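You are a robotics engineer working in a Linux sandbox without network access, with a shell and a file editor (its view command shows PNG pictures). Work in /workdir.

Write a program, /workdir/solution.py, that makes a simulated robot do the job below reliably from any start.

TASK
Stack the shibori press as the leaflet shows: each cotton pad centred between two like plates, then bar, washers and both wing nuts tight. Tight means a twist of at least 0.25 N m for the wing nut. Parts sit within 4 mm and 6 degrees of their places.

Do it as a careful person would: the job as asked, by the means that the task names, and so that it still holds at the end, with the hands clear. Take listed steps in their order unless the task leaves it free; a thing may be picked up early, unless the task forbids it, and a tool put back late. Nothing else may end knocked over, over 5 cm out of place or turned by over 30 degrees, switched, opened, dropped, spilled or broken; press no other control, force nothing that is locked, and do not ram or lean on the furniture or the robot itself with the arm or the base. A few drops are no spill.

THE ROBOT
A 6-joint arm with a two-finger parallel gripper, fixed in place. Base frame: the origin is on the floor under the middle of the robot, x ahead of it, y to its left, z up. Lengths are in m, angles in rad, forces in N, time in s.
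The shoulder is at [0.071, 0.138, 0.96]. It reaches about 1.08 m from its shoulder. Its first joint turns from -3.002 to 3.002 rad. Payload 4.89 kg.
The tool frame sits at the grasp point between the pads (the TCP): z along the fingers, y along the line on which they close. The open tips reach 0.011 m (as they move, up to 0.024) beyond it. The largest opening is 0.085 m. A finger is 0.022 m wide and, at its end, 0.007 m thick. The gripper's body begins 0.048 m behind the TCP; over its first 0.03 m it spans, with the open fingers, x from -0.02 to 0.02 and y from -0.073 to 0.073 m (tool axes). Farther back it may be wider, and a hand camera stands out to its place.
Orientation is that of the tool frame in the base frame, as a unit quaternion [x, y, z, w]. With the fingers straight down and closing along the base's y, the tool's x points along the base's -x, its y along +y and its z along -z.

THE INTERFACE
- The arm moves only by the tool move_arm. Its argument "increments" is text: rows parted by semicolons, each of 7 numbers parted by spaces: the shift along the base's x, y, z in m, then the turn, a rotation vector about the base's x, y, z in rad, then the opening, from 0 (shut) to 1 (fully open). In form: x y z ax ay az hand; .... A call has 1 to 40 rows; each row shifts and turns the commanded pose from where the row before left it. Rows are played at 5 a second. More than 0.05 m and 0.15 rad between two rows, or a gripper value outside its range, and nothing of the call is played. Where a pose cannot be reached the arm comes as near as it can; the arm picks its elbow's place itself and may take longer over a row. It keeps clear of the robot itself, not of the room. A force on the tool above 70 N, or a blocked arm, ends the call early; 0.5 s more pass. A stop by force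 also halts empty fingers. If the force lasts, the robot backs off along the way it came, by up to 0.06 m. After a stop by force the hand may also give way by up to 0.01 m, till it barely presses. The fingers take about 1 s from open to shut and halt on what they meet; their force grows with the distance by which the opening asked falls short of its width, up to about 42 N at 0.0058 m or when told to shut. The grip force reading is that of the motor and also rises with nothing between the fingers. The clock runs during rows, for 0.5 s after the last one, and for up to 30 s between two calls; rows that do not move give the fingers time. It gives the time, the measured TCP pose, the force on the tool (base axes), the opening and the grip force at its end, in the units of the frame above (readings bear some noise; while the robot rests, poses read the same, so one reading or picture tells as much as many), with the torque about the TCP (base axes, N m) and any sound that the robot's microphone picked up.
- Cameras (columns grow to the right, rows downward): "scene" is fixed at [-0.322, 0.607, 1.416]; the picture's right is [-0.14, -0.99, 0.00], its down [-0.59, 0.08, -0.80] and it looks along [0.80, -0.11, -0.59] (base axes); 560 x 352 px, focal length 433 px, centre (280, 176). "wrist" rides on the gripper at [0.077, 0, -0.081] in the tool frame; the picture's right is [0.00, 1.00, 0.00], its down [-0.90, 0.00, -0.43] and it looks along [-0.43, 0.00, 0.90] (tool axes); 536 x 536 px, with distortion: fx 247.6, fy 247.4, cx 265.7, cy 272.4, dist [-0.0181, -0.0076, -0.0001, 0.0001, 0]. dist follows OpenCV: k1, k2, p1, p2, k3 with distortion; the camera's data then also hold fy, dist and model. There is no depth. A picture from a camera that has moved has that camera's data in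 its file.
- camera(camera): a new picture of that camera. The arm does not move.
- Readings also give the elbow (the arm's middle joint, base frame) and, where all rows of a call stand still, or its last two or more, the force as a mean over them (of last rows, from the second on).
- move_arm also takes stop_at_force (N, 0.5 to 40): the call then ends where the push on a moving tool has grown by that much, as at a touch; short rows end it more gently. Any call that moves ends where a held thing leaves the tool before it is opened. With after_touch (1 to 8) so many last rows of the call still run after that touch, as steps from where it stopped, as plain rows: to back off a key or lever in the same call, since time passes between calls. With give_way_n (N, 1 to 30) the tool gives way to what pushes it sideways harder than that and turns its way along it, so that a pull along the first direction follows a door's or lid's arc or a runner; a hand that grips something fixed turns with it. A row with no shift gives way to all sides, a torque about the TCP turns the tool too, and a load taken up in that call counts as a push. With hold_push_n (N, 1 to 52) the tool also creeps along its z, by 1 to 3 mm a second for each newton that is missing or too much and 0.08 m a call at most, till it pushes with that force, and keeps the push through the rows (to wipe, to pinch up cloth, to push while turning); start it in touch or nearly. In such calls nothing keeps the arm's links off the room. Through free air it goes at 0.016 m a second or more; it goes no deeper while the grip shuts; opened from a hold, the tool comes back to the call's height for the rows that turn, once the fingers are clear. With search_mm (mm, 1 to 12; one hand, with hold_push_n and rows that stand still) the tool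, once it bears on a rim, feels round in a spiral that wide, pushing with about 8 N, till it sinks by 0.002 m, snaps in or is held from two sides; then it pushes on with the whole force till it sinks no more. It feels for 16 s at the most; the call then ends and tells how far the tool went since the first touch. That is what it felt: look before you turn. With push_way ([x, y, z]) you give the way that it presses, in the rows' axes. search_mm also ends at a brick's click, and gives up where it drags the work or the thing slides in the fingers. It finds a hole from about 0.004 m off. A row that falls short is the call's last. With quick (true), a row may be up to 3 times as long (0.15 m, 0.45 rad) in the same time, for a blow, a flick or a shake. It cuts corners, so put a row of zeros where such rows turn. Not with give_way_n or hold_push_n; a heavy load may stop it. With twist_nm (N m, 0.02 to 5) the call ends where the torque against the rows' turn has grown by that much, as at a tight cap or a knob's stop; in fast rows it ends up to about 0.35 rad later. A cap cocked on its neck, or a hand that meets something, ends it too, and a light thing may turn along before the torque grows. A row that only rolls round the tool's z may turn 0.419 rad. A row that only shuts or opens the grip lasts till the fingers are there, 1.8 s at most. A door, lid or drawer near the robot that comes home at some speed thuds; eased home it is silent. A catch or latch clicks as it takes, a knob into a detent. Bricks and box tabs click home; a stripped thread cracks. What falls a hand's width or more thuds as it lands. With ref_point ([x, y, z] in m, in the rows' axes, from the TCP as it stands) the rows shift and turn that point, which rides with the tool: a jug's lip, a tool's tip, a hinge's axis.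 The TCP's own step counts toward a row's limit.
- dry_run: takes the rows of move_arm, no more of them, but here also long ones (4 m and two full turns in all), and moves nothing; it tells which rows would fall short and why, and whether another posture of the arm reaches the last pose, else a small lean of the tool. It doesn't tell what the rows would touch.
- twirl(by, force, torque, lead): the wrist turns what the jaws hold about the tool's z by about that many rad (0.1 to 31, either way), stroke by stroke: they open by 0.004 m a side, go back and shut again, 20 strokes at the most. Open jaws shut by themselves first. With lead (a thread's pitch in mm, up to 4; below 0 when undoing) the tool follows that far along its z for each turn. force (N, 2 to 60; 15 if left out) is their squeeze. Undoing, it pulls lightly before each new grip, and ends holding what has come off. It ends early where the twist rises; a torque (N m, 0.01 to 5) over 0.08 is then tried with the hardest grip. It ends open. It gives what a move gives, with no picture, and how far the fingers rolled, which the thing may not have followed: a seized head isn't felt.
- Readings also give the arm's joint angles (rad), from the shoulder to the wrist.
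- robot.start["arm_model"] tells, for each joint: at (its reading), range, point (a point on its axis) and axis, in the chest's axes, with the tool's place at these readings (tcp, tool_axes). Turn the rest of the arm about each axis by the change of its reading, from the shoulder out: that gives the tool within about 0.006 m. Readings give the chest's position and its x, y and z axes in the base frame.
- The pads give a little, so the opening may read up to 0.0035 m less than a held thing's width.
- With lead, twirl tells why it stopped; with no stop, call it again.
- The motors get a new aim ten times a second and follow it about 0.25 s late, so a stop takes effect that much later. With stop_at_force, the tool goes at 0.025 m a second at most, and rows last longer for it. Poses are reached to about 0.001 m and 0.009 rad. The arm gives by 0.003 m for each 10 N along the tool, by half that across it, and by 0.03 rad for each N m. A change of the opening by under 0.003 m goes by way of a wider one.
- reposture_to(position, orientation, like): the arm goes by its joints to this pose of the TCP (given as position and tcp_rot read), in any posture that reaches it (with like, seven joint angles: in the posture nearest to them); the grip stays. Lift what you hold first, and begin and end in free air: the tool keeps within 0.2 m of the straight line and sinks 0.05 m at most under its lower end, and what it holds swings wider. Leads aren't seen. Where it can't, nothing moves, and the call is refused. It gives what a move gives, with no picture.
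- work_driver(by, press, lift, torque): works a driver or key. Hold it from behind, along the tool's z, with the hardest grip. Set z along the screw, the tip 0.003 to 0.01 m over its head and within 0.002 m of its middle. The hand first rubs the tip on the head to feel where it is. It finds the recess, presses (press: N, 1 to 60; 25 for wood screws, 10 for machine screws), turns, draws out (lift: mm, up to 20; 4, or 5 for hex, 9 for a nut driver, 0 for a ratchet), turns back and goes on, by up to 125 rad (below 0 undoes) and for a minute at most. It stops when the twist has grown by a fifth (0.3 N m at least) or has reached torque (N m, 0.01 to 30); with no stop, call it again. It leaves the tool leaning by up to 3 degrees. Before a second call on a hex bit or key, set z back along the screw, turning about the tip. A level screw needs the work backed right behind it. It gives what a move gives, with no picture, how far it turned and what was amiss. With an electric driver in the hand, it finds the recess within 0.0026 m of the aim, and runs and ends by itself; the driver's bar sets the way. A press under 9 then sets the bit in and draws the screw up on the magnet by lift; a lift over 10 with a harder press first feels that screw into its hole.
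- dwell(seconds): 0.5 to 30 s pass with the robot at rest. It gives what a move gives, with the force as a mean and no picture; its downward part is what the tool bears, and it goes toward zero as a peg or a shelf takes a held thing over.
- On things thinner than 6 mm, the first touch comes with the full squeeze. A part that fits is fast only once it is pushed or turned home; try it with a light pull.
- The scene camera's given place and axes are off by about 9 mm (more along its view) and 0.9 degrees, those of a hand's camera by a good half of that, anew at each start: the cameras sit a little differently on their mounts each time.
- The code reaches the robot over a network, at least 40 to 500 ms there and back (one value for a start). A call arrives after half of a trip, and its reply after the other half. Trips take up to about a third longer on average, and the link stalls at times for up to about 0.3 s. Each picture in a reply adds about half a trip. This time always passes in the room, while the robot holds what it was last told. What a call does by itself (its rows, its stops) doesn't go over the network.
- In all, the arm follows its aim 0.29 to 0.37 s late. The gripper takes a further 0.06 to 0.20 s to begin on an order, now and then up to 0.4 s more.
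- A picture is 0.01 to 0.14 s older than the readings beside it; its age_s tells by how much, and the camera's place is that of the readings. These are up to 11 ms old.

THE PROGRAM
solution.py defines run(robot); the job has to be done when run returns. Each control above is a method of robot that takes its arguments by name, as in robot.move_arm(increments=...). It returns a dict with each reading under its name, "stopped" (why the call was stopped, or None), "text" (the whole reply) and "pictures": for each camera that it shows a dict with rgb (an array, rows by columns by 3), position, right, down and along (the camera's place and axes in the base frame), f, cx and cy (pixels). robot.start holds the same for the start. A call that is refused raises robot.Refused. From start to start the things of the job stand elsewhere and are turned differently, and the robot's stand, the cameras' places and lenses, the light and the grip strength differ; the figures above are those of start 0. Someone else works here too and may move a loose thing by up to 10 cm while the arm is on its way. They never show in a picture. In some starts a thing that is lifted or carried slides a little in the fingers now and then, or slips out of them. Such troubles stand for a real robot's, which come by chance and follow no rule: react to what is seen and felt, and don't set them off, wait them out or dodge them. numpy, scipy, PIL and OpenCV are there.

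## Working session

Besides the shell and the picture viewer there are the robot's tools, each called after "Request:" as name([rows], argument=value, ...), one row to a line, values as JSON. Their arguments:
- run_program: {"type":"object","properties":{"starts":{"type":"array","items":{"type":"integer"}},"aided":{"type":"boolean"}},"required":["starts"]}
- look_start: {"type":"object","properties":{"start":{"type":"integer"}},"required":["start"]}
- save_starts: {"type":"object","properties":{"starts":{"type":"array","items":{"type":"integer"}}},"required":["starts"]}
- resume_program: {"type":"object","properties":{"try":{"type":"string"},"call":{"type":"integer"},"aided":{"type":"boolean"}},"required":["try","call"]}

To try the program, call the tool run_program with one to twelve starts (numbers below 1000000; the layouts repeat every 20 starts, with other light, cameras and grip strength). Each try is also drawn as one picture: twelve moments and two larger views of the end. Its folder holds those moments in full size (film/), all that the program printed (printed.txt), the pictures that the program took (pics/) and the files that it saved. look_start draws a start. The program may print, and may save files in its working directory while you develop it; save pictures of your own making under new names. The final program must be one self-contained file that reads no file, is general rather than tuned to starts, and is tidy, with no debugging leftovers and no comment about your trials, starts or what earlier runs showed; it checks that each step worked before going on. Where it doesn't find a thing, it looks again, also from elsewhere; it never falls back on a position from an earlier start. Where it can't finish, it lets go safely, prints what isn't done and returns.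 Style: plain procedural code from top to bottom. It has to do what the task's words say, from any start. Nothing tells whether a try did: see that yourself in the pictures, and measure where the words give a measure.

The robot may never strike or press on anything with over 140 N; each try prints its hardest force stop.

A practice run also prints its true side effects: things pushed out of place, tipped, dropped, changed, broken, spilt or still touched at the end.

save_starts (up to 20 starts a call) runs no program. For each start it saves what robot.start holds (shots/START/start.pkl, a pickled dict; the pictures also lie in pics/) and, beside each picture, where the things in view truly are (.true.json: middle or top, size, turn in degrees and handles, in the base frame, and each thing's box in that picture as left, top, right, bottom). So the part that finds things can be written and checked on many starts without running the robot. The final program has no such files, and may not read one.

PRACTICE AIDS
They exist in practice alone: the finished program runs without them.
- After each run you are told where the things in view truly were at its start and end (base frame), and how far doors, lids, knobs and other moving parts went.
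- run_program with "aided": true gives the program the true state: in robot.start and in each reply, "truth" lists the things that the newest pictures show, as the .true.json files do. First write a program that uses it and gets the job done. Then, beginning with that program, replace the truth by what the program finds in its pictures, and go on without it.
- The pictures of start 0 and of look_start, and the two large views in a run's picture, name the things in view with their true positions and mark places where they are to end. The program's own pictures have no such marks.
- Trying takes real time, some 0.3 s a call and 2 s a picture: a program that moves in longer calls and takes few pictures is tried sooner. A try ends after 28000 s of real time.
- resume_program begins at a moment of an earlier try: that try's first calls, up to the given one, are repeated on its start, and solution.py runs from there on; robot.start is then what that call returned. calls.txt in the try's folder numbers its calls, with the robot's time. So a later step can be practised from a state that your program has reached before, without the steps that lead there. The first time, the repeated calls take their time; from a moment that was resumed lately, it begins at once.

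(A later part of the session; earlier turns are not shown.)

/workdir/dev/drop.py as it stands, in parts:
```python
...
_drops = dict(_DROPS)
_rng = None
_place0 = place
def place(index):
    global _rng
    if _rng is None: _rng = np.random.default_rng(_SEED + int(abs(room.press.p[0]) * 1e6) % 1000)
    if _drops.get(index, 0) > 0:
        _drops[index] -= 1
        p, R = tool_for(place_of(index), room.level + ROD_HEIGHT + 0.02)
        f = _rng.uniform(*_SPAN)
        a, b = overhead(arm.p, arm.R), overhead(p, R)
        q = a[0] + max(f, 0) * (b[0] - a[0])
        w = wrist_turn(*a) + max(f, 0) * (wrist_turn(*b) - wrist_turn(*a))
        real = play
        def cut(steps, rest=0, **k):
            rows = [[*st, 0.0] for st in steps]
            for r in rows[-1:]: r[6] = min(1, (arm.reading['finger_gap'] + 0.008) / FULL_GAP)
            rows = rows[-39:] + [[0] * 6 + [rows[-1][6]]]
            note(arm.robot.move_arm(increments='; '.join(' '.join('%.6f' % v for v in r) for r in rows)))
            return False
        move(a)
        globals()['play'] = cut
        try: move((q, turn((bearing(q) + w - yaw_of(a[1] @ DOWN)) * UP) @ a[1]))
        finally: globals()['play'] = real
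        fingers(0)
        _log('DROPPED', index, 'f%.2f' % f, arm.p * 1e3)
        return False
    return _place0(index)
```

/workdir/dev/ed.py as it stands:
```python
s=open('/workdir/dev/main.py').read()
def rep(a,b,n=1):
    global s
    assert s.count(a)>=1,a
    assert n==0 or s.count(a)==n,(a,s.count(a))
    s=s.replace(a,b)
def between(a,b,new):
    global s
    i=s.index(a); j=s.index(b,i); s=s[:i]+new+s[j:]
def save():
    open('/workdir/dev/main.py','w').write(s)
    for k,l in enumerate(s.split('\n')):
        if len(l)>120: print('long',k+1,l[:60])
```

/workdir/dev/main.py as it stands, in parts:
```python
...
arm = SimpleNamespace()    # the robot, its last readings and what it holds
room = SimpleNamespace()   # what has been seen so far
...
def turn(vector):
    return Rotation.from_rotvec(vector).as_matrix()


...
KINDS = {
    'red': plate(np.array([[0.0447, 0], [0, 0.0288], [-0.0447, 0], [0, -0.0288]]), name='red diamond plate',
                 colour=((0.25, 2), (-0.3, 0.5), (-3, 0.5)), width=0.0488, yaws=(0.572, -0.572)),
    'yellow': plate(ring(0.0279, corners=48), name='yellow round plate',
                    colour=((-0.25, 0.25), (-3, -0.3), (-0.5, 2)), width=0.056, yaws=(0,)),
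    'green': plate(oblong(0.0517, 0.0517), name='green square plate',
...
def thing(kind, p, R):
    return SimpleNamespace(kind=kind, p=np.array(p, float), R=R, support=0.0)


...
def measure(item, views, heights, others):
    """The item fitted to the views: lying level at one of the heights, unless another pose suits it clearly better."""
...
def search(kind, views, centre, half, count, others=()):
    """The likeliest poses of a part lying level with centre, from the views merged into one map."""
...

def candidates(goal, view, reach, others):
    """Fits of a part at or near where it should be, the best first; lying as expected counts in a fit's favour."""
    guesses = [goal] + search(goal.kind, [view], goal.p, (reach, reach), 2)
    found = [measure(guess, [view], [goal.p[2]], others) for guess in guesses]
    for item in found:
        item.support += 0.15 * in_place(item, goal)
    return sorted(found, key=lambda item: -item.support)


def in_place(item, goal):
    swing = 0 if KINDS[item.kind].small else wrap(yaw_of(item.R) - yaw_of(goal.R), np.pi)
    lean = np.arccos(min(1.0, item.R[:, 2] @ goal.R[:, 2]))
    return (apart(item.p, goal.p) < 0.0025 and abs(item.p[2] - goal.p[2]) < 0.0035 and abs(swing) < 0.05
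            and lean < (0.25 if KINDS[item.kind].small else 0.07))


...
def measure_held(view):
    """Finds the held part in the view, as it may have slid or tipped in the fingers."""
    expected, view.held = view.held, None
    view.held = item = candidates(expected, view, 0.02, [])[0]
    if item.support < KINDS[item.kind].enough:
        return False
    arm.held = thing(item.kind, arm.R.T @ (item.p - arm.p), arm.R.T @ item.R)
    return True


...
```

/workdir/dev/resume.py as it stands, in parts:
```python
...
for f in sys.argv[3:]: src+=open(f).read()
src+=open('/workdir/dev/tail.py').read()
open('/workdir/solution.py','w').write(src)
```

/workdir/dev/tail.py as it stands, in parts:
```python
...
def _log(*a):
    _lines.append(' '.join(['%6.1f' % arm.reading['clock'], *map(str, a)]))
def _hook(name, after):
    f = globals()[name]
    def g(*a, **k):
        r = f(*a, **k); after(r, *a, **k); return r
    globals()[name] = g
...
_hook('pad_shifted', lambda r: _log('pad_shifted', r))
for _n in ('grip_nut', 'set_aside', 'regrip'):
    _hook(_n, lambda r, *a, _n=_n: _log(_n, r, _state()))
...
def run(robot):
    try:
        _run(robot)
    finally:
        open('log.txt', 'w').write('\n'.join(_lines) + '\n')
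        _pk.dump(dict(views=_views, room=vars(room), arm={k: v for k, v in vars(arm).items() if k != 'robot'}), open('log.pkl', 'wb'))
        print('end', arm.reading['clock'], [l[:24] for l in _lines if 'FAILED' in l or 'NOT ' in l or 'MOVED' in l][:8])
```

View /workdir/dev/a.png

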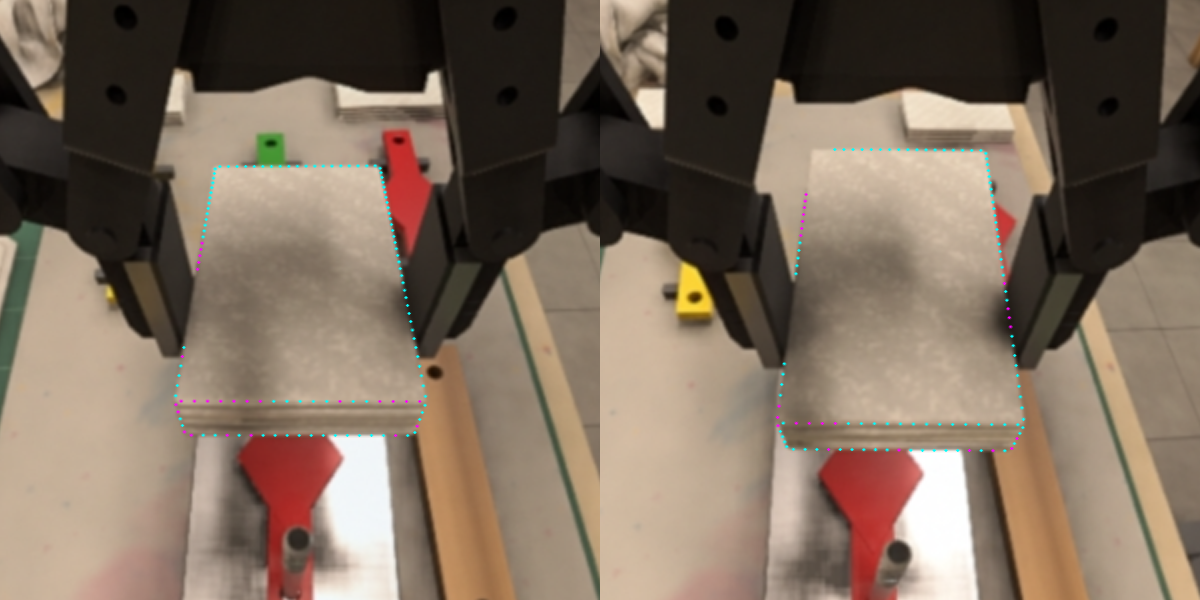

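```bash
cd /workdir/dev && cat > e1.py <<'E'
from ed import *
between("def candidates(","def in_place(",'''def candidates(goal, view, reach, others, guesses=()):
    """Fits of a part at or near where it should be, the best first; lying as expected counts in a fit's favour."""
    guesses = [goal, *guesses] + search(goal.kind, [view], goal.p, (reach, reach), 2)
    found = [measure(guess, [view], [goal.p[2]], others) for guess in guesses]
    for item in found:
        item.support += (0.15 if KINDS[item.kind].small else 0.05) * in_place(item, goal)
    return sorted(found, key=lambda item: -item.support)


''')
rep("""    view.held = item = candidates(expected, view, 0.02, [])[0]
""","""    pivot = arm.p + 0.015 * arm.R[:, 2]
    tipped = [thing(expected.kind, pivot + Q @ (expected.p - pivot), Q @ expected.R)
              for Q in turn(np.outer((-0.3, -0.15, 0.15, 0.3), arm.R[:, 1]))]
    view.held = item = candidates(expected, view, 0.02, [], tipped)[0]
""")
save()
E
python3 e1.py
python3 - <<'E'
s=open('/workdir/dev/tail.py').read()
import re
s=re.sub(r"_hook\('pinch_pose'.*\n","_hook('clearest', lambda r, o, t, u: _log('  clearest', len(o), r and (round(r[0] * 1e3), r[1] * 1e3, r[2][:, 2] * 100)))\n",s)
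s=re.sub(r"_hook\('pinch',.*\n","",s)
s=s.replace("('grip_nut', 'set_aside', 'regrip')","('grip_nut', 'set_aside', 'regrip', 'shift_aside', 'drag')")
s=s.replace("""        print('end',""","""        print([l[:22] for l in _lines if 'DROPPED' in l])
        print('end',""")
open('/workdir/dev/tail.py','w').write(s)
s=open('/workdir/dev/drop.py').read()
s=s.replace("    if _rng is None: _rng = np.random.default_rng(_SEED + int(abs(room.press.p[0]) * 1e6) % 1000)\n",
"""    if _rng is None:
        _rng = np.random.default_rng(_SEED + int(abs(room.press.p[0]) * 1e6) % 1000)
        for k in _rng.choice(14, _RANDOM, replace=False, p=_P / _P.sum()): _drops[k] = 1
""").replace("_rng = None\n","_rng = None\n_RANDOM = globals().get('_RANDOM', 0)\n_P = np.array([1, 1, 1, 1, 1, 1, 1, 1, 1, 1.5, 1.5, 1.5, 1.5, 1.5])\n")
open('/workdir/dev/drop.py','w').write(s)
E
cat > dropbuild.sh <<'E'
cd /workdir && (cat dev/main.py; echo; echo "$1"; cat dev/drop.py dev/tail.py) > solution.py && python3 -c "import solution"
E
sh dropbuild.sh "_DROPS={}; _RANDOM=3; _SEED=1; _SPAN=(0.0,1.0)"
```

```text
(no output)
```

Request:
run_program(starts=[32,33,34,35,36,37,38,39])

```text
start 32: the program ran to its end; ended at 876 s after 357 calls; force stops 0; side effects: none; picture: runs/020_start32/film.png
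truly, at the start (base frame, m): press base middle [0.579, 0.412, 0.824], turned 137.0 degrees; red diamond plate middle [0.394, 0.514, 0.762], turned -45.0 degrees; pleated cotton pad middle [0.732, 0.02, 0.756], turned -135.0 degrees; red diamond plate middle [0.631, 0.129, 0.762], turned -45.0 degrees; yellow round plate middle [0.468, 0.589, 0.762], turned -45.0 degrees; pleated cotton pad middle [0.815, 0.104, 0.756], turned -135.0 degrees; yellow round plate middle [0.78, 0.278, 0.762], turned -45.0 degrees; green square plate middle [0.32, 0.44, 0.762], turned -45.0 degrees; pleated cotton pad middle [0.898, 0.187, 0.756], turned -135.0 degrees; green square plate middle [0.705, 0.203, 0.762], turned -45.0 degrees; clamp bar middle [0.483, 0.292, 0.756], turned -45.0 degrees; steel washer middle [0.214, 0.539, 0.759], turned 135.0 degrees; steel washer middle [0.263, 0.589, 0.759], turned 135.0 degrees; wing nut middle [0.316, 0.642, 0.759], turned 135.0 degrees; wing nut middle [0.366, 0.691, 0.759], turned 135.0 degrees
truly, at the end (base frame, m): press base middle [0.579, 0.412, 0.824], turned 137.0 degrees; red diamond plate middle [0.581, 0.412, 0.775], turned -43.0 degrees; pleated cotton pad middle [0.579, 0.412, 0.845], turned 137.0 degrees; red diamond plate middle [0.579, 0.411, 0.797], turned -43.0 degrees; yellow round plate middle [0.58, 0.413, 0.805], turned -43.0 degrees; pleated cotton pad middle [0.578, 0.412, 0.786], turned 138.0 degrees; yellow round plate middle [0.579, 0.412, 0.826], turned -43.0 degrees; green square plate middle [0.579, 0.412, 0.856], turned -43.0 degrees; pleated cotton pad middle [0.578, 0.412, 0.815], turned 137.0 degrees; green square plate middle [0.579, 0.412, 0.834], turned -42.0 degrees; clamp bar middle [0.412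, 0.66, 0.756], turned 33.0 degrees; steel washer middle [0.214, 0.539, 0.759], turned 135.0 degrees; steel washer middle [0.263, 0.589, 0.759], turned 135.0 degrees; wing nut middle [0.317, 0.642, 0.759], turned 114.0 degrees; wing nut middle [0.366, 0.691, 0.759], turned 135.0 degrees; tie-dyed t-shirt middle [0.304, 0.866, 0.772], its own corners (two of the hem, then the upper outer ends) [[0.245, 0.919, 0.741], [0.302, 0.873, 0.741], [0.269, 0.761, 0.741], [0.32, 0.959, 0.741]], the middle of its top edge [0.347, 0.79, 0.745], 21% lying open
Not done: the press base was not found. Still to do: bar, washer, washer, wing nut, wing nut, tightening the wing nuts.
[' 447.8 DROPPED 5 f0.11']
end 875.3 [' 447.8 PLACE FAILED 5 p[', ' 731.9   PRESS MOVED']

start 33: the program ran to its end; ended at 2071 s after 832 calls; force stops 0; side effects: none; picture: runs/020_start33/film.png
truly, at the start (base frame, m): press base middle [0.48, 0.571, 0.824], turned -45.0 degrees; red diamond plate middle [0.289, 0.691, 0.762], turned -45.0 degrees; pleated cotton pad middle [0.626, 0.197, 0.756], turned -135.0 degrees; red diamond plate middle [0.525, 0.306, 0.762], turned -45.0 degrees; yellow round plate middle [0.363, 0.765, 0.762], turned -45.0 degrees; pleated cotton pad middle [0.709, 0.28, 0.756], turned -135.0 degrees; yellow round plate middle [0.674, 0.454, 0.762], turned -45.0 degrees; green square plate middle [0.214, 0.617, 0.762], turned -45.0 degrees; pleated cotton pad middle [0.793, 0.363, 0.756], turned -135.0 degrees; green square plate middle [0.6, 0.38, 0.762], turned -45.0 degrees; clamp bar middle [0.377, 0.468, 0.756], turned -45.0 degrees; steel washer middle [0.109, 0.716, 0.759], turned 135.0 degrees; steel washer middle [0.158, 0.766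, 0.759], turned 135.0 degrees; wing nut middle [0.221, 0.802, 0.759], turned -42.0 degrees; wing nut middle [0.261, 0.868, 0.759], turned 135.0 degrees
truly, at the end (base frame, m): press base middle [0.48, 0.57, 0.824], turned -45.0 degrees; red diamond plate middle [0.479, 0.571, 0.775], turned -45.0 degrees; pleated cotton pad middle [0.48, 0.571, 0.845], turned 134.0 degrees; red diamond plate middle [0.48, 0.571, 0.797], turned -45.0 degrees; yellow round plate middle [0.481, 0.57, 0.805], turned 135.0 degrees; pleated cotton pad middle [0.479, 0.571, 0.786], turned 135.0 degrees; yellow round plate middle [0.48, 0.57, 0.827], turned -46.0 degrees; green square plate middle [0.479, 0.571, 0.856], turned 134.0 degrees; pleated cotton pad middle [0.481, 0.568, 0.816], turned 132.0 degrees; green square plate middle [0.48, 0.57, 0.835], turned -46.0 degrees; clamp bar middle [0.479, 0.571, 0.867], turned -45.0 degrees; steel washer middle [0.528, 0.521, 0.876], turned -22.0 degrees; steel washer middle [0.429, 0.621, 0.875], turned -160.0 degrees; wing nut middle [0.43, 0.62, 0.887], turned 165.0 degrees; wing nut middle [0.529, 0.521, 0.888], turned 19.0 degrees; press board middle [0.45, 0.541, 0.751], turned -45.0 degrees
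The press is stacked and both wing nuts are tight.
[' 370.9 DROPPED 4 f0.06', ' 526.5 DROPPED 6 f0.31', '1100.9 DROPPED 13 f0.7']
end 2070.8 [' 370.9 PLACE FAILED 4 p[', ' 526.5 PLACE FAILED 6 p[', '1100.9 PLACE FAILED 13 p']

start 34: the program ran to its end; ended at 1650 s after 809 calls; force stops 0; side effects: press green was dropped, not set down; press yellow was dropped, not set down; press green was dropped, not set down; picture: runs/020_start34/film.png
truly, at the start (base frame, m): press base middle [0.522, 0.362, 0.824], turned 47.0 degrees; red diamond plate middle [0.288, 0.479, 0.762], turned -45.0 degrees; pleated cotton pad middle [0.625, -0.015, 0.756], turned -135.0 degrees; red diamond plate middle [0.525, 0.094, 0.762], turned -45.0 degrees; yellow round plate middle [0.362, 0.553, 0.762], turned -45.0 degrees; pleated cotton pad middle [0.709, 0.068, 0.756], turned -135.0 degrees; yellow round plate middle [0.674, 0.242, 0.762], turned -45.0 degrees; green square plate middle [0.214, 0.405, 0.762], turned -45.0 degrees; pleated cotton pad middle [0.792, 0.152, 0.756], turned -135.0 degrees; green square plate middle [0.599, 0.168, 0.762], turned -45.0 degrees; clamp bar middle [0.366, 0.267, 0.756], turned -22.0 degrees; steel washer middle [0.108, 0.504, 0.759], turned 135.0 degrees; steel washer middle [0.157, 0.553, 0.759], turned 135.0 degrees; wing nut middle [0.21, 0.606, 0.759], turned 135.0 degrees; wing nut middle [0.276, 0.668, 0.759], turned -132.0 degrees; press board middle [0.449, 0.329, 0.751], turned -45.0 degrees
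truly, at the end (base frame, m): press base middle [0.522, 0.362, 0.824], turned 47.0 degrees; red diamond plate middle [0.522, 0.362, 0.775], turned -134.0 degrees; pleated cotton pad middle [0.521, 0.362, 0.846], turned -132.0 degrees; red diamond plate middle [0.522, 0.363, 0.797], turned 47.0 degrees; yellow round plate middle [0.522, 0.362, 0.827], turned -133.0 degrees; pleated cotton pad middle [0.524, 0.361, 0.816], turned -126.0 degrees; yellow round plate middle [0.523, 0.362, 0.805], turned 47.0 degrees; green square plate middle [0.521, 0.362, 0.856], turned -133.0 degrees; pleated cotton pad middle [0.522, 0.362, 0.786], turned -134.0 degrees; green square plate middle [0.522, 0.363, 0.835], turned 48.0 degrees; clamp bar middle [0.522, 0.363, 0.867], turned 46.0 degrees; steel washer middle [0.474, 0.311, 0.876], turned 119.0 degrees; steel washer middle [0.569, 0.413, 0.876], turned 113.0 degrees; wing nut middle [0.474, 0.311, 0.888], turned 180.0 degrees; wing nut middle [0.57, 0.413, 0.887], turned 18.0 degrees; shibori press leaflet middle [0.652, 0.532, 0.873], turned -45.0 degrees
The press is stacked and both wing nuts are tight.
[' 279.9 DROPPED 3 f0.22', ' 556.5 DROPPED 6 f0.62', ' 703.0 DROPPED 8 f0.94']
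end 1649.5 [' 279.9 PLACE FAILED 3 p[', ' 383.5   PRESS MOVED', ' 468.3   PRESS MOVED', ' 556.5 PLACE FAILED 6 p[', ' 703.0 PLACE FAILED 8 p[']

start 35: the program ran to its end; ended at 1211 s after 463 calls; force stops 0; side effects: press red was dropped, not set down; press green was dropped, not set down; press bar was dropped, not set down; picture: runs/020_start35/film.png
truly, at the start (base frame, m): press base middle [0.655, 0.506, 0.824], turned 133.0 degrees; red diamond plate middle [0.43, 0.62, 0.762], turned -45.0 degrees; pleated cotton pad middle [0.767, 0.126, 0.756], turned -135.0 degrees; red diamond plate middle [0.666, 0.235, 0.762], turned -45.0 degrees; yellow round plate middle [0.504, 0.695, 0.762], turned -45.0 degrees; pleated cotton pad middle [0.85, 0.21, 0.756], turned -135.0 degrees; yellow round plate middle [0.815, 0.384, 0.762], turned -45.0 degrees; green square plate middle [0.355, 0.546, 0.762], turned -45.0 degrees; pleated cotton pad middle [0.934, 0.293, 0.756], turned -135.0 degrees; green square plate middle [0.741, 0.309, 0.762], turned -45.0 degrees; clamp bar middle [0.512, 0.385, 0.756], turned 130.0 degrees; steel washer middle [0.249, 0.645, 0.759], turned 135.0 degrees; steel washer middle [0.299, 0.695, 0.759], turned 135.0 degrees; wing nut middle [0.352, 0.748, 0.759], turned 135.0 degrees; wing nut middle [0.401, 0.797, 0.759], turned 135.0 degrees
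truly, at the end (base frame, m): press base middle [0.655, 0.506, 0.824], turned 133.0 degrees; red diamond plate middle [0.656, 0.506, 0.775], turned 133.0 degrees; pleated cotton pad middle [0.654, 0.506, 0.845], turned 132.0 degrees; red diamond plate middle [0.655, 0.506, 0.797], turned -47.0 degrees; yellow round plate middle [0.656, 0.507, 0.826], turned 133.0 degrees; pleated cotton pad middle [0.655, 0.507, 0.815], turned 133.0 degrees; yellow round plate middle [0.655, 0.506, 0.805], turned -47.0 degrees; green square plate middle [0.655, 0.506, 0.856], turned 133.0 degrees; pleated cotton pad middle [0.654, 0.507, 0.786], turned 133.0 degrees; green square plate middle [0.655, 0.506, 0.834], turned -47.0 degrees; clamp bar middle [0.458, 0.756, 0.761], turned -145.0 degrees; steel washer middle [0.249, 0.645, 0.759], turned 135.0 degrees; steel washer middle [0.299, 0.695, 0.759], turned 135.0 degrees; wing nut middle [0.351, 0.748, 0.759], turned 135.0 degrees; wing nut middle [0.401, 0.797, 0.759], turned 135.0 degrees; tie-dyed t-shirt middle [0.34, 0.972, 0.772], its own corners (two of the hem, then the upper outer ends) [[0.281, 1.025, 0.741], [0.337, 0.979, 0.741], [0.305, 0.867, 0.741], [0.355, 1.065, 0.741]], the middle of its top edge [0.383, 0.896, 0.745], 21% lying open
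Not done: the press base was not found. Still to do: bar, washer, washer, wing nut, wing nut, tightening the wing nuts.
[' 704.9 DROPPED 8 f0.57', '1014.5 DROPPED 9 f0.45']
end 1210.8 [' 142.1 PLACE FAILED 0 p[', ' 370.5 PICK FAILED yello', ' 704.9 PLACE FAILED 8 p[', ' 765.4 PICK FAILED green', ' 824.2 PICK FAILED green', '1014.5 PLACE FAILED 9 p[', '1075.7   PRESS MOVED']

start 36: the program ran to its end; ended at 1175 s after 437 calls; force stops 0; side effects: press red was dropped, not set down; press bar was dropped, not set down; picture: runs/020_start36/film.png
truly, at the start (base frame, m): press base middle [0.367, 0.464, 0.824], turned -45.0 degrees; red diamond plate middle [0.177, 0.586, 0.762], turned -45.0 degrees; pleated cotton pad middle [0.511, 0.089, 0.756], turned -135.0 degrees; red diamond plate middle [0.411, 0.199, 0.762], turned -45.0 degrees; yellow round plate middle [0.252, 0.66, 0.762], turned -45.0 degrees; pleated cotton pad middle [0.595, 0.172, 0.756], turned -135.0 degrees; yellow round plate middle [0.561, 0.346, 0.762], turned -45.0 degrees; green square plate middle [0.103, 0.512, 0.762], turned -45.0 degrees; pleated cotton pad middle [0.679, 0.255, 0.756], turned -135.0 degrees; green square plate middle [0.486, 0.272, 0.762], turned -45.0 degrees; clamp bar middle [0.268, 0.333, 0.756], turned 165.0 degrees; steel washer middle [-0.003, 0.612, 0.759], turned 135.0 degrees; steel washer middle [0.047, 0.661, 0.759], turned 135.0 degrees; wing nut middle [0.101, 0.714, 0.759], turned 135.0 degrees; wing nut middle [0.151, 0.763, 0.759], turned 135.0 degrees
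truly, at the end (base frame, m): press base middle [0.367, 0.464, 0.824], turned -45.0 degrees; red diamond plate middle [0.368, 0.465, 0.775], turned -45.0 degrees; pleated cotton pad middle [0.367, 0.465, 0.845], turned 134.0 degrees; red diamond plate middle [0.368, 0.463, 0.797], turned -46.0 degrees; yellow round plate middle [0.367, 0.464, 0.826], turned 135.0 degrees; pleated cotton pad middle [0.367, 0.465, 0.786], turned 135.0 degrees; yellow round plate middle [0.368, 0.465, 0.805], turned 135.0 degrees; green square plate middle [0.368, 0.464, 0.856], turned 134.0 degrees; pleated cotton pad middle [0.367, 0.464, 0.815], turned 134.0 degrees; green square plate middle [0.368, 0.464, 0.834], turned -45.0 degrees; clamp bar middle [0.203, 0.741, 0.756], turned -163.0 degrees; steel washer middle [-0.003, 0.612, 0.759], turned 135.0 degrees; steel washer middle [0.047, 0.661, 0.759], turned 135.0 degrees; wing nut middle [0.101, 0.714, 0.759], turned 132.0 degrees; wing nut middle [0.151, 0.763, 0.759], turned 135.0 degrees; tie-dyed t-shirt middle [0.092, 0.936, 0.772], its own corners (two of the hem, then the upper outer ends) [[0.033, 0.989, 0.741], [0.09, 0.944, 0.741], [0.057, 0.832, 0.741], [0.108, 1.03, 0.741]], the middle of its top edge [0.135, 0.861, 0.745], 21% lying open
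Not done: the press base was not found. Still to do: bar, washer, washer, wing nut, wing nut, tightening the wing nuts.
[' 143.4 DROPPED 0 f0.31', ' 267.9 DROPPED 1 f0.34', ' 974.6 DROPPED 9 f0.44']
end 1175.2 [' 143.4 PLACE FAILED 0 p[', ' 267.9 PLACE FAILED 1 p[', ' 668.6   PRESS MOVED', ' 721.2 PLACE FAILED 7 p[', ' 974.6 PLACE FAILED 9 p[', '1036.2   PRESS MOVED']

start 37: the program ran to its end; ended at 1537 s after 518 calls; force stops 0; side effects: none; picture: runs/020_start37/film.png
truly, at the start (base frame, m): press base middle [0.506, 0.491, 0.824], turned 63.0 degrees; red diamond plate middle [0.288, 0.62, 0.762], turned -45.0 degrees; pleated cotton pad middle [0.625, 0.126, 0.756], turned -135.0 degrees; red diamond plate middle [0.525, 0.235, 0.762], turned -45.0 degrees; yellow round plate middle [0.362, 0.695, 0.762], turned -45.0 degrees; pleated cotton pad middle [0.709, 0.21, 0.756], turned -135.0 degrees; yellow round plate middle [0.674, 0.384, 0.762], turned -45.0 degrees; green square plate middle [0.214, 0.546, 0.762], turned -45.0 degrees; pleated cotton pad middle [0.792, 0.293, 0.756], turned -135.0 degrees; green square plate middle [0.599, 0.309, 0.762], turned -45.0 degrees; clamp bar middle [0.377, 0.398, 0.756], turned -45.0 degrees; steel washer middle [0.108, 0.645, 0.759], turned 135.0 degrees; steel washer middle [0.157, 0.695, 0.759], turned 135.0 degrees; wing nut middle [0.21, 0.748, 0.759], turned 135.0 degrees; wing nut middle [0.26, 0.797, 0.759], turned 135.0 degrees; press board middle [0.449, 0.47, 0.751], turned -45.0 degrees
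truly, at the end (base frame, m): press base middle [0.506, 0.491, 0.824], turned 63.0 degrees; red diamond plate middle [0.506, 0.491, 0.775], turned -117.0 degrees; pleated cotton pad middle [0.625, 0.126, 0.756], turned -135.0 degrees; red diamond plate middle [0.505, 0.491, 0.797], turned 63.0 degrees; yellow round plate middle [0.428, 0.578, 0.753], turned -121.0 degrees; pleated cotton pad middle [0.505, 0.491, 0.786], turned -117.0 degrees; yellow round plate middle [0.507, 0.491, 0.805], turned 63.0 degrees; green square plate middle [0.214, 0.546, 0.762], turned -45.0 degrees; pleated cotton pad middle [0.446, 0.533, 0.773], turned -126.0 degrees; green square plate middle [0.599, 0.309, 0.762], turned -45.0 degrees; clamp bar middle [0.377, 0.398, 0.756], turned -45.0 degrees; steel washer middle [0.108, 0.645, 0.759], turned 135.0 degrees; steel washer middle [0.157, 0.695, 0.759], turned 135.0 degrees; wing nut middle [0.21, 0.748, 0.759], turned 135.0 degrees; wing nut middle [0.26, 0.797, 0.759], turned 135.0 degrees; press board middle [0.449, 0.47, 0.751], turned -45.0 degrees
Not done: the cotton pad could not be put in its place. Still to do: cotton pad, yellow round plate, green square plate, cotton pad, green square plate, bar, washer, washer, wing nut, wing nut, tightening the wing nuts.
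[' 540.2 DROPPED 5 f0.93']
end 1536.8 [' 352.1   PRESS MOVED', ' 397.7   HELD NOT SEEN [', ' 402.0   HELD NOT SEEN [', ' 406.3   HELD NOT SEEN [', ' 406.3 PLACE FAILED 4 p[', ' 540.2 PLACE FAILED 5 p[']

start 38: the program ran to its end; ended at 1725 s after 543 calls; force stops 0; side effects: none; picture: runs/020_start38/film.png
truly, at the start (base frame, m): press base middle [0.514, 0.465, 0.824], turned -45.0 degrees; red diamond plate middle [0.324, 0.585, 0.762], turned -45.0 degrees; pleated cotton pad middle [0.661, 0.091, 0.756], turned -135.0 degrees; red diamond plate middle [0.56, 0.2, 0.762], turned -45.0 degrees; yellow round plate middle [0.398, 0.659, 0.762], turned -45.0 degrees; pleated cotton pad middle [0.744, 0.174, 0.756], turned -135.0 degrees; yellow round plate middle [0.709, 0.348, 0.762], turned -45.0 degrees; green square plate middle [0.249, 0.511, 0.762], turned -45.0 degrees; pleated cotton pad middle [0.828, 0.258, 0.756], turned -135.0 degrees; green square plate middle [0.635, 0.274, 0.762], turned -45.0 degrees; clamp bar middle [0.412, 0.362, 0.756], turned -45.0 degrees; steel washer middle [0.143, 0.61, 0.759], turned 135.0 degrees; steel washer middle [0.193, 0.659, 0.759], turned 135.0 degrees; wing nut middle [0.246, 0.712, 0.759], turned 135.0 degrees; wing nut middle [0.295, 0.762, 0.759], turned 135.0 degrees; press board middle [0.484, 0.435, 0.751], turned -45.0 degrees
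truly, at the end (base frame, m): press base middle [0.514, 0.465, 0.824], turned -45.0 degrees; red diamond plate middle [0.515, 0.464, 0.775], turned -45.0 degrees; pleated cotton pad middle [0.487, 0.341, 0.756], turned 133.0 degrees; red diamond plate middle [0.514, 0.464, 0.797], turned -45.0 degrees; yellow round plate middle [0.514, 0.465, 0.827], turned 136.0 degrees; pleated cotton pad middle [0.513, 0.465, 0.786], turned 136.0 degrees; yellow round plate middle [0.513, 0.465, 0.805], turned -44.0 degrees; green square plate middle [0.249, 0.511, 0.762], turned -45.0 degrees; pleated cotton pad middle [0.513, 0.466, 0.816], turned 136.0 degrees; green square plate middle [0.513, 0.466, 0.835], turned -44.0 degrees; clamp bar middle [0.408, 0.359, 0.756], turned -47.0 degrees; steel washer middle [0.143, 0.61, 0.759], turned 135.0 degrees; steel washer middle [0.193, 0.659, 0.759], turned 135.0 degrees; wing nut middle [0.246, 0.712, 0.759], turned 135.0 degrees; wing nut middle [0.295, 0.762, 0.759], turned 135.0 degrees; press board middle [0.484, 0.435, 0.751], turned -45.0 degrees
Not done: the cotton pad could not be put in its place. Still to do: cotton pad, green square plate, bar, washer, washer, wing nut, wing nut, tightening the wing nuts.
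[' 361.0 DROPPED 4 f0.06', ' 627.9 DROPPED 7 f0.83']
end 1725.2 [' 361.0 PLACE FAILED 4 p[', ' 410.8 PICK FAILED pad(8', ' 627.9 PLACE FAILED 7 p[', ' 682.4 PICK FAILED pad(4', ' 736.8 PICK FAILED pad(4', ' 837.4 PICK FAILED pad(4', ' 882.5 PICK FAILED pad(4']

start 39: the program ran to its end; ended at 935 s after 326 calls; force stops 0; side effects: none; picture: runs/020_start39/film.png
truly, at the start (base frame, m): press base middle [0.544, 0.496, 0.824], turned -44.0 degrees; red diamond plate middle [0.351, 0.614, 0.762], turned -44.0 degrees; pleated cotton pad middle [0.695, 0.124, 0.756], turned -134.0 degrees; red diamond plate middle [0.593, 0.232, 0.762], turned -44.0 degrees; yellow round plate middle [0.425, 0.689, 0.762], turned -44.0 degrees; pleated cotton pad middle [0.777, 0.209, 0.756], turned -134.0 degrees; yellow round plate middle [0.74, 0.382, 0.762], turned -44.0 degrees; green square plate middle [0.278, 0.539, 0.762], turned -44.0 degrees; pleated cotton pad middle [0.86, 0.293, 0.756], turned -134.0 degrees; green square plate middle [0.666, 0.307, 0.762], turned -44.0 degrees; clamp bar middle [0.453, 0.382, 0.756], turned -6.0 degrees; steel washer middle [0.171, 0.637, 0.759], turned 136.0 degrees; steel washer middle [0.22, 0.687, 0.759], turned 136.0 degrees; wing nut middle [0.282, 0.73, 0.759], turned 46.0 degrees; wing nut middle [0.321, 0.791, 0.759], turned 136.0 degrees
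truly, at the end (base frame, m): press base middle [0.544, 0.496, 0.824], turned -44.0 degrees; red diamond plate middle [0.544, 0.497, 0.775], turned -44.0 degrees; pleated cotton pad middle [0.543, 0.497, 0.845], turned 135.0 degrees; red diamond plate middle [0.544, 0.496, 0.797], turned -45.0 degrees; yellow round plate middle [0.543, 0.497, 0.805], turned 136.0 degrees; pleated cotton pad middle [0.544, 0.498, 0.786], turned 136.0 degrees; yellow round plate middle [0.544, 0.497, 0.826], turned -44.0 degrees; green square plate middle [0.543, 0.496, 0.856], turned 136.0 degrees; pleated cotton pad middle [0.543, 0.496, 0.815], turned 136.0 degrees; green square plate middle [0.543, 0.496, 0.834], turned -44.0 degrees; clamp bar middle [0.368, 0.769, 0.756], turned 17.0 degrees; steel washer middle [0.171, 0.637, 0.759], turned 136.0 degrees; steel washer middle [0.22, 0.687, 0.759], turned 136.0 degrees; wing nut middle [0.255, 0.73, 0.757], turned -125.0 degrees; wing nut middle [0.32, 0.792, 0.759], turned 145.0 degrees; tie-dyed t-shirt middle [0.269, 0.972, 0.772], its own corners (two of the hem, then the upper outer ends) [[0.21, 1.025, 0.741], [0.267, 0.979, 0.741], [0.234, 0.867, 0.741], [0.285, 1.065, 0.741]], the middle of its top edge [0.312, 0.896, 0.745], 21% lying open
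Not done: the press base was not found. Still to do: bar, washer, washer, wing nut, wing nut, tightening the wing nuts.
[' 557.2 DROPPED 7 f0.15', ' 735.0 DROPPED 9 f0.28']
end 934.3 [' 557.2 PLACE FAILED 7 p[', ' 735.0 PLACE FAILED 9 p[', ' 798.6   PRESS MOVED']
```

```bash
cd /workdir && cat > dev/lg.sh <<'E'
# usage: lg.sh RUN T0 T1 [extra grep -v]
awk -v a=$2 -v b=$3 '$1>=a && $1<=b' /workdir/runs/$1/log.txt | grep -v "settle\|   roll\|${4:-zzzz}" | sed -E 's/ M\[[^]]*\]//; s/  +/ /g; s/stopped in row/ST/' | cut -c1-${5:-170}
E
sh dev/lg.sh 020_start32 715 880; echo; sh dev/lg.sh 020_start35 125 215
```

```text
 717.4 pic 46
 717.4 conf bar(482.8 292.0 748.7 y-45.1 t0.0 s0.65) True
 726.6 pick bar(482.9 291.8 748.7 y-45.1 t0.0 s0.78) p[481.8 291.2 792.9] F[ 1. -0.8 -1.4] gap36.2 [ 0.5 0. 24.7] rot[0. 0. 0.]
 731.9 pic 47
 731.9 held [ 1.1 0.1 23.5] rot[-0.3 0.1 -0.2] s0.92
 731.9 PRESS MOVED
 731.9 conf base(437.7 341.2 748.7 y-45.1 t0.0 s0.18) False
 731.9 conf base(509.2 269.5 748.7 y-45.0 t0.0 s0.17) False
 738.8 pic 48
 742.7 pic 49
 746.8 pic 50
 749.8 pic 51
 753.6 pic 52
 757.6 pic 53
 765.5 pic 54
 771.0 pic 55
 776.5 pic 56
 776.5 conf base(579.8 413.4 748.7 y-42.5 t0.0 s0.41) True
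 776.5 conf rods(579.1 412.7 748.7 y-42.6 t0.0 s0.35) False
 780.6 pic 57
 784.5 pic 58
 788.5 pic 59
 794.6 pic 60
 798.5 pic 61
 802.5 pic 62
 808.2 pic 63
 812.3 pic 64
 816.1 pic 65
 820.3 pic 66
 824.4 pic 67
 828.1 pic 68
 837.2 pic 69
 842.6 pic 70
 848.2 pic 71
 848.2 conf base(580.0 413.2 748.7 y-42.6 t0.0 s0.42) True
 848.2 conf rods(579.4 412.6 748.7 y-42.6 t0.0 s0.37) False
 852.1 pic 72
 856.1 pic 73
 860.1 pic 74
 863.1 pic 75
 867.0 pic 76
 871.0 pic 77

 128.6 pic 13
 128.6 conf red(429.8 620.2 758.2 y-44.9 t0.0 s0.88) True
 138.9 pick red(430.3 620.1 758.2 y-45.0 t0.0 s0.85) p[429.3 619.9 800.5] F[-0.2 0.6 -0.3] gap48.7 [ 0.4 0. 21.8] rot[ -0. -0. -147.2]
 142.1 STOP ST 12: the held thing left the tool; the commanded pose is now the measured one
 142.1 PLACE FAILED 0 p[623.7 521.6 955.5] F[ 1.2 -1.6 -1. ] gap6.4 ST 12: the held thing left the tool; the command z-goal 162.5
 148.2 pic 14
 152.3 pic 15
 156.3 pic 16
 160.4 pic 17
 160.4 lumps red [(6687, array([615.1, 520. , 787.4]))]
 160.4 conf red(621.2 520.0 771.2 y-29.0 t0.0 s0.85) True
 160.4 EXAMINE red [621.1 523.3 955.2] 14 red(621.2 520.0 771.2 y-29.0 t0.0 s0.85) []
 180.4 pic 18
 180.4 conf red(621.0 519.4 771.2 y-29.1 t0.0 s0.83) True
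 197.3 pick red(621.2 520.0 771.2 y-29.0 t0.0 s0.85) p[621.2 518.3 954.7] F[-0.7 -0.8 -0.3] gap48.9 [ 0. 0. 22.1] rot[ 0. 0. 32.8]
 205.0 pic 19
 205.0 held [ 1.6 -0.4 22.1] rot[ 0.1 -0.3 33.1] s0.90
```

```bash
cd /workdir && grep -h "left the tool\|DROPPED\|SOUND" runs/020_start3*/log.txt /dev/null | head -0; for r in runs/020_start3*; do echo $r; grep "STOP.*left the tool\|DROPPED\|SOUND" $r/log.txt | cut -c1-80; done; sh dev/lg.sh 020_start35 205 420 "pic"
```

```text
runs/020_start32
 447.8 DROPPED 5 f0.11 [758.5 294.2 951.2]
runs/020_start33
 370.9 DROPPED 4 f0.06 [774.1 375.2 953.7]
 526.5 DROPPED 6 f0.31 [561.4 438.5 952.7]
1100.9 DROPPED 13 f0.72 [453.3 618.  952.7]
runs/020_start34
 279.9 DROPPED 3 f0.22 [641.2 267.2 953.3]
 556.5 DROPPED 6 f0.62 [552.  289.5 953.8]
 703.0 DROPPED 8 f0.94 [502.  364.9 954.4]
runs/020_start35
 142.1    STOP stopped in row 12: the held thing left the tool; the commanded po
 704.9 DROPPED 8 f0.57 [528.6 523.7 953.4]
1014.5 DROPPED 9 f0.45 [573.8 438.3 955.8]
runs/020_start36
 143.4 DROPPED 0 f0.31 [236.  547.8 954.6]
 267.9 DROPPED 1 f0.34 [506.7 268.1 951.7]
 686.2    STOP stopped in row 7: the held thing left the tool; the commanded pos
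 974.6 DROPPED 9 f0.44 [311.8 389.9 953.5]
runs/020_start37
 540.2 DROPPED 5 f0.93 [495.  504.9 953.2]
runs/020_start38
 361.0 DROPPED 4 f0.06 [807.7 271.8 953.7]
 627.9 DROPPED 7 f0.83 [538.5 403.6 953. ]
runs/020_start39
 557.2 DROPPED 7 f0.15 [671.5 183.8 953.9]
 735.0 DROPPED 9 f0.28 [478.8 414.7 953.6]
 205.0 held [ 1.6 -0.4 22.1] rot[ 0.1 -0.3 33.1] s0.90
 218.0 lower False p[655.1 506.5 914.9] F[ 0.1 -0.5 -0.4] gap48.9 
 218.0 entered p[655.1 506.5 914.9] F[ 0.1 -0.5 -0.4] gap48.9 
 228.3 lower True p[655.7 507.3 793.4] F[0.6 0.2 0.5] gap48.9 ST 2: the force on the tool changed by as much a
 228.3 place 0 p[655.7 507.3 793.4] F[0.6 0.2 0.5] gap48.9 ST 2: the force on the tool changed by as much a z-goal 0.1
 240.3 conf red(656.8 505.8 771.2 y132.8 t0.0 s0.97) True
 240.3 inspect 0 red(656.8 505.8 771.2 y132.8 t0.0 s0.97) (array([-0.1, 0.8, -0. ]), True)
 253.4 conf pad(934.9 293.5 749.2 y45.0 t0.0 s0.75) True
 271.9 held [-20.4 0.4 21. ] rot[ 0.3 -0. -0.3] s0.71
 286.7 lower True p[641.1 520.2 800.4] F[ 0.1 0.6 -0.8] gap55.9 ST 3: the force on the tool changed by as much a
 286.7 place 1 p[641.1 520.2 800.4] F[ 0.1 0.6 -0.8] gap55.9 ST 3: the force on the tool changed by as much a z-goal 0.2
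 295.1 conf pad(654.8 506.4 779.2 y-47.0 t0.0 s0.84) True
 295.1 inspect 1 pad(654.8 506.4 779.2 y-47.0 t0.0 s0.84) (array([-1.8, -0.3, 0. ]), True)
 306.6 conf red(667.4 234.8 758.2 y-45.1 t0.0 s0.86) True
 322.1 held [-0.6 0.3 22.4] rot[ -0.3 0. -32.5] s0.87
 329.8 lower False p[655.2 506.3 914.6] F[ 0. -0.5 -0.9] gap48.7 
 329.8 entered p[655.2 506.3 914.6] F[ 0. -0.5 -0.9] gap48.7 
 337.8 lower False p[655.4 505.6 815.8] F[-0.2 -0.4 4.1] gap48.7 
 337.8 place 2 p[655.4 505.6 815.8] F[-0.2 -0.4 4.1] gap48.7 z-goal 0.2
 347.1 conf red(656.4 505.6 793.2 y132.7 t0.0 s0.88) True
 347.1 inspect 2 red(656.4 505.6 793.2 y132.7 t0.0 s0.88) (array([-0.1, 0.4, 0. ]), True)
 358.2 conf yellow(815.8 383.0 758.2 y-45.0 t0.0 s0.89) True
 370.5 PICK FAILED yellow(815.7 383.5 758.2 y-45.0 t0.0 s0.88) p[817.1 383.3 798.7] F[-0.4 0.6 0. ] gap0.1 ST 5: the held thing left the tool; the commande [-0.1 0. 21.4]
 394.1 lumps yellow [(8492, array([815.3, 382.4, 772.2])), (31, array([775.9, 394.3, 891.2])), (29, array([818.3, 496.4, 855.5]))]
 394.1 conf yellow(816.7 383.8 758.2 y-44.9 t0.0 s0.89) True
 394.1 EXAMINE yellow [817.5 382.6 955.3] 28 yellow(816.7 383.8 758.2 y-44.9 t0.0 s0.89) []
 417.0 conf yellow(817.0 383.6 758.2 y-45.0 t0.0 s0.90) True
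```

```bash
cd /workdir && for r in runs/014_start*; do echo $r $(grep -c "STOP.*left the tool" $r/log.txt); grep -h -B1 "STOP.*left the tool" $r/log.txt | cut -c1-90; done 2>/dev/null | head -60
```

```text
runs/014_start20 0
runs/014_start21
runs/014_start22 1
 444.9 pick green(669.7 309.1 757.4 y-45.0 t0.5 s0.80) p[669.6 309.4 799.7] F[ 0.  -0.3 -0
 447.8    STOP stopped in row 11: the held thing left the tool; the commanded pose is now 
runs/014_start23 0
runs/014_start24 6
 118.8 pick red(287.8 478.6 757.0 y-45.0 t0.1 s0.82) p[288.  478.8 798.7] F[-0.3 -0.7  1.1
 120.5    STOP stopped in row 6: the held thing left the tool; the commanded pose is now t
--
 369.9 pick yellow(361.8 552.6 757.7 y-45.0 t0.5 s0.85) p[362.  553.7 799.1] F[-0.2  0.  -
 372.2    STOP stopped in row 9: the held thing left the tool; the commanded pose is now t
--
 707.5 pick green(213.5 404.3 756.8 y-45.0 t0.2 s0.82) p[214.1 404.8 798. ] F[-0.6 -0.8 -0
 713.8    STOP stopped in row 29: the held thing left the tool; the commanded pose is now 
--
1369.9    roll -0.30 w0.72 p[429.5 408.  908.4] F[-0.2  0.7 -0.3] M[-0.03, -0.03, -0.3] ga
1371.3    STOP stopped in row 1: the held thing left the tool; the commanded pose is now t
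--
1628.7    roll -0.27 w0.74 p[528.  308.3 908. ] F[-2.9  0.6 -0.2] M[0.05, 0.03, -0.22] gap
1630.1    STOP stopped in row 1: the held thing left the tool; the commanded pose is now t
--
1818.1    roll -0.30 w1.53 p[428.5 408.2 908.4] F[-0.6 -0.2  2. ] M[0.02, 0.08, -0.26] gap
1819.5    STOP stopped in row 1: the held thing left the tool; the commanded pose is now t
runs/014_start25 1
1558.9    roll -0.30 w-0.75 p[467.7 599.4 907.6] F[0.3 4.7 0.3] M[0.14, 0.05, -0.26] gap34
1560.1    STOP stopped in row 1: the held thing left the tool; the commanded pose is now t
runs/014_start26 0
runs/014_start27 0
runs/014_start28 1
1325.0    roll -0.30 w1.61 p[510.7 471.4 908.3] F[0.5 0.4 0.5] M[-0.06, -0.03, -0.24] gap3
1326.2    STOP stopped in row 1: the held thing left the tool; the commanded pose is now t
runs/014_start29 1
 698.4 pick nut(316.7 711.9 749.5 y-45.6 t2.9 s0.63) p[316.4 713.  802. ] F[-0.9 -0.1 -0.4
 702.1    STOP stopped in row 16: the held thing left the tool; the commanded pose is now 
runs/014_start30 1
1557.8    roll -0.30 w-0.69 p[516.7 625.  908.2] F[0.4 0.1 0.3] M[0.04, 0.01, -0.22] gap34
1559.2    STOP stopped in row 1: the held thing left the tool; the commanded pose is now t
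runs/014_start31 0
```

```bash
cd /workdir && awk '$2>134 && $2<146' runs/020_start35/calls.txt; cat > solution.py <<'E'
def run(robot):
    print(robot.start['text'][:600])
    r = robot.dwell(seconds=5)
    print(r['text'][:400])
E
```

```text
34 134.8 s move_arm
35 136.9 s move_arm
36 138.9 s move_arm
37 142.1 s move_arm
38 144.0 s move_arm
```

Request:
resume_program(try="020_start35", call=37)

```text
start 35: the program ran to its end; ended at 148 s after 1 calls; force stops 0; side effects: none; picture: runs/021_start35/film.png
truly, at the start (base frame, m): press base middle [0.655, 0.506, 0.824], turned 133.0 degrees; red diamond plate middle [0.43, 0.62, 0.762], turned -45.0 degrees; pleated cotton pad middle [0.767, 0.126, 0.756], turned -135.0 degrees; red diamond plate middle [0.666, 0.235, 0.762], turned -45.0 degrees; yellow round plate middle [0.504, 0.695, 0.762], turned -45.0 degrees; pleated cotton pad middle [0.85, 0.21, 0.756], turned -135.0 degrees; yellow round plate middle [0.815, 0.384, 0.762], turned -45.0 degrees; green square plate middle [0.355, 0.546, 0.762], turned -45.0 degrees; pleated cotton pad middle [0.934, 0.293, 0.756], turned -135.0 degrees; green square plate middle [0.741, 0.309, 0.762], turned -45.0 degrees; clamp bar middle [0.512, 0.385, 0.756], turned 130.0 degrees; steel washer middle [0.249, 0.645, 0.759], turned 135.0 degrees; steel washer middle [0.299, 0.695, 0.759], turned 135.0 degrees; wing nut middle [0.352, 0.748, 0.759], turned 135.0 degrees; wing nut middle [0.401, 0.797, 0.759], turned 135.0 degrees
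truly, at the end (base frame, m): press base middle [0.655, 0.506, 0.824], turned 133.0 degrees; red diamond plate middle [0.62, 0.52, 0.775], turned -29.0 degrees; pleated cotton pad middle [0.767, 0.126, 0.756], turned -135.0 degrees; red diamond plate middle [0.666, 0.235, 0.762], turned -45.0 degrees; yellow round plate middle [0.504, 0.695, 0.762], turned -45.0 degrees; pleated cotton pad middle [0.85, 0.21, 0.756], turned -135.0 degrees; yellow round plate middle [0.815, 0.384, 0.762], turned -45.0 degrees; green square plate middle [0.355, 0.546, 0.762], turned -45.0 degrees; pleated cotton pad middle [0.934, 0.293, 0.756], turned -135.0 degrees; green square plate middle [0.741, 0.309, 0.762], turned -45.0 degrees; clamp bar middle [0.512, 0.385, 0.756], turned 130.0 degrees; steel washer middle [0.249, 0.645, 0.759], turned 135.0 degrees; steel washer middle [0.299, 0.695, 0.759], turned 135.0 degrees; wing nut middle [0.352, 0.748, 0.759], turned 135.0 degrees; wing nut middle [0.401, 0.797, 0.759], turned 135.0 degrees; press board middle [0.59, 0.47, 0.751], turned -45.0 degrees
clock: 142.1
position: [0.624, 0.5215, 0.9555]
tcp_rot: [0.77, -0.638, 0.001, -0.001]
contact_force: [2.0, -1.2, 0.0]
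moment: [0.08, 0.16, 0.02]
finger_gap: 0.0065
grip_force: 1.6
joint angles: [0.574, 0.698, 0.0, 1.1, 1.801, 1.573, -1.183]
elbow: [0.2879, 0.153, 1.2863]
joints allow a turn about the tool's z of: [4.189, -1.745]
chest position: [0.0009, -0.0002, 0.9601]
chest axes: [[1.0, -0.0008, -0.0008], [0.0008, 1.0, 0.0004], [0.0008, -0.0004, 1.0]]
heard: thud
stopped in row 12: the held thing left the tool; the commanded pose is now the measured one
clock: 147.9
position: [0.621, 0.5233, 0.9552]
tcp_rot: [0.771, -0.637, 0.001, -0.001]
contact_force: [-1.1, 0.3, -0.1]
mean force: [0.11, -0.12, 0.0]
moment: [0.0, -0.05, -0.04]
finger_gap: 0.0
grip_force: 23.6
joint angles: [0.576, 0.698, 0.0, 1.101, 1.801, 1.571, -1.185]
elbow: [0.2844, 0.1547, 1.2862]
chest position: [0.0002, -0.0002, 0.96]
chest axes: [[1.0, 0.0, 0.0], [0.0, 1.0, 0.0], [0.0,
```

```bash
cd /workdir && awk '$2>141 && $2<245' runs/020_start35/calls.txt | tr '\n' ';' | sed 's/move_arm/m/g; s/camera/c/g; s/ s / /g'; cat > solution.py <<'E'
def run(robot):
    r = robot.dwell(seconds=2)
E
```

```text
37 142.1 m;38 144.0 m;39 148.2 m;40 148.5 c;41 152.3 m;42 152.6 c;43 156.3 m;44 156.7 c;45 160.4 m;46 160.7 c;47 173.7 m;48 180.4 m;49 180.7 c;50 183.1 m;51 184.4 m;52 186.4 m;53 187.7 m;54 189.7 m;55 197.3 m;56 203.1 m;57 205.0 m;58 205.3 c;59 208.2 m;60 209.6 m;61 211.0 m;62 212.3 m;63 213.7 m;64 215.0 m;65 218.0 m;66 226.9 m;67 228.3 m;68 230.3 m;69 232.0 m;70 234.6 m;71 240.3 m;72 240.7 c;
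```

Request:
resume_program(try="020_start35", call=42)

```text
start 35: the program ran to its end; ended at 155 s after 1 calls; force stops 0; side effects: none; picture: runs/022_start35/film.png
truly, at the start (base frame, m): press base middle [0.655, 0.506, 0.824], turned 133.0 degrees; red diamond plate middle [0.43, 0.62, 0.762], turned -45.0 degrees; pleated cotton pad middle [0.767, 0.126, 0.756], turned -135.0 degrees; red diamond plate middle [0.666, 0.235, 0.762], turned -45.0 degrees; yellow round plate middle [0.504, 0.695, 0.762], turned -45.0 degrees; pleated cotton pad middle [0.85, 0.21, 0.756], turned -135.0 degrees; yellow round plate middle [0.815, 0.384, 0.762], turned -45.0 degrees; green square plate middle [0.355, 0.546, 0.762], turned -45.0 degrees; pleated cotton pad middle [0.934, 0.293, 0.756], turned -135.0 degrees; green square plate middle [0.741, 0.309, 0.762], turned -45.0 degrees; clamp bar middle [0.512, 0.385, 0.756], turned 130.0 degrees; steel washer middle [0.249, 0.645, 0.759], turned 135.0 degrees; steel washer middle [0.299, 0.695, 0.759], turned 135.0 degrees; wing nut middle [0.352, 0.748, 0.759], turned 135.0 degrees; wing nut middle [0.401, 0.797, 0.759], turned 135.0 degrees
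truly, at the end (base frame, m): press base middle [0.655, 0.506, 0.824], turned 133.0 degrees; red diamond plate middle [0.656, 0.505, 0.775], turned -46.0 degrees; pleated cotton pad middle [0.767, 0.126, 0.756], turned -135.0 degrees; red diamond plate middle [0.666, 0.235, 0.762], turned -45.0 degrees; yellow round plate middle [0.504, 0.695, 0.762], turned -45.0 degrees; pleated cotton pad middle [0.85, 0.21, 0.756], turned -135.0 degrees; yellow round plate middle [0.815, 0.384, 0.762], turned -45.0 degrees; green square plate middle [0.355, 0.546, 0.762], turned -45.0 degrees; pleated cotton pad middle [0.934, 0.293, 0.756], turned -135.0 degrees; green square plate middle [0.741, 0.309, 0.762], turned -45.0 degrees; clamp bar middle [0.512, 0.385, 0.756], turned 130.0 degrees; steel washer middle [0.249, 0.645, 0.759], turned 135.0 degrees; steel washer middle [0.299, 0.695, 0.759], turned 135.0 degrees; wing nut middle [0.352, 0.748, 0.759], turned 135.0 degrees; wing nut middle [0.401, 0.797, 0.759], turned 135.0 degrees; press board middle [0.59, 0.47, 0.751], turned -45.0 degrees
```

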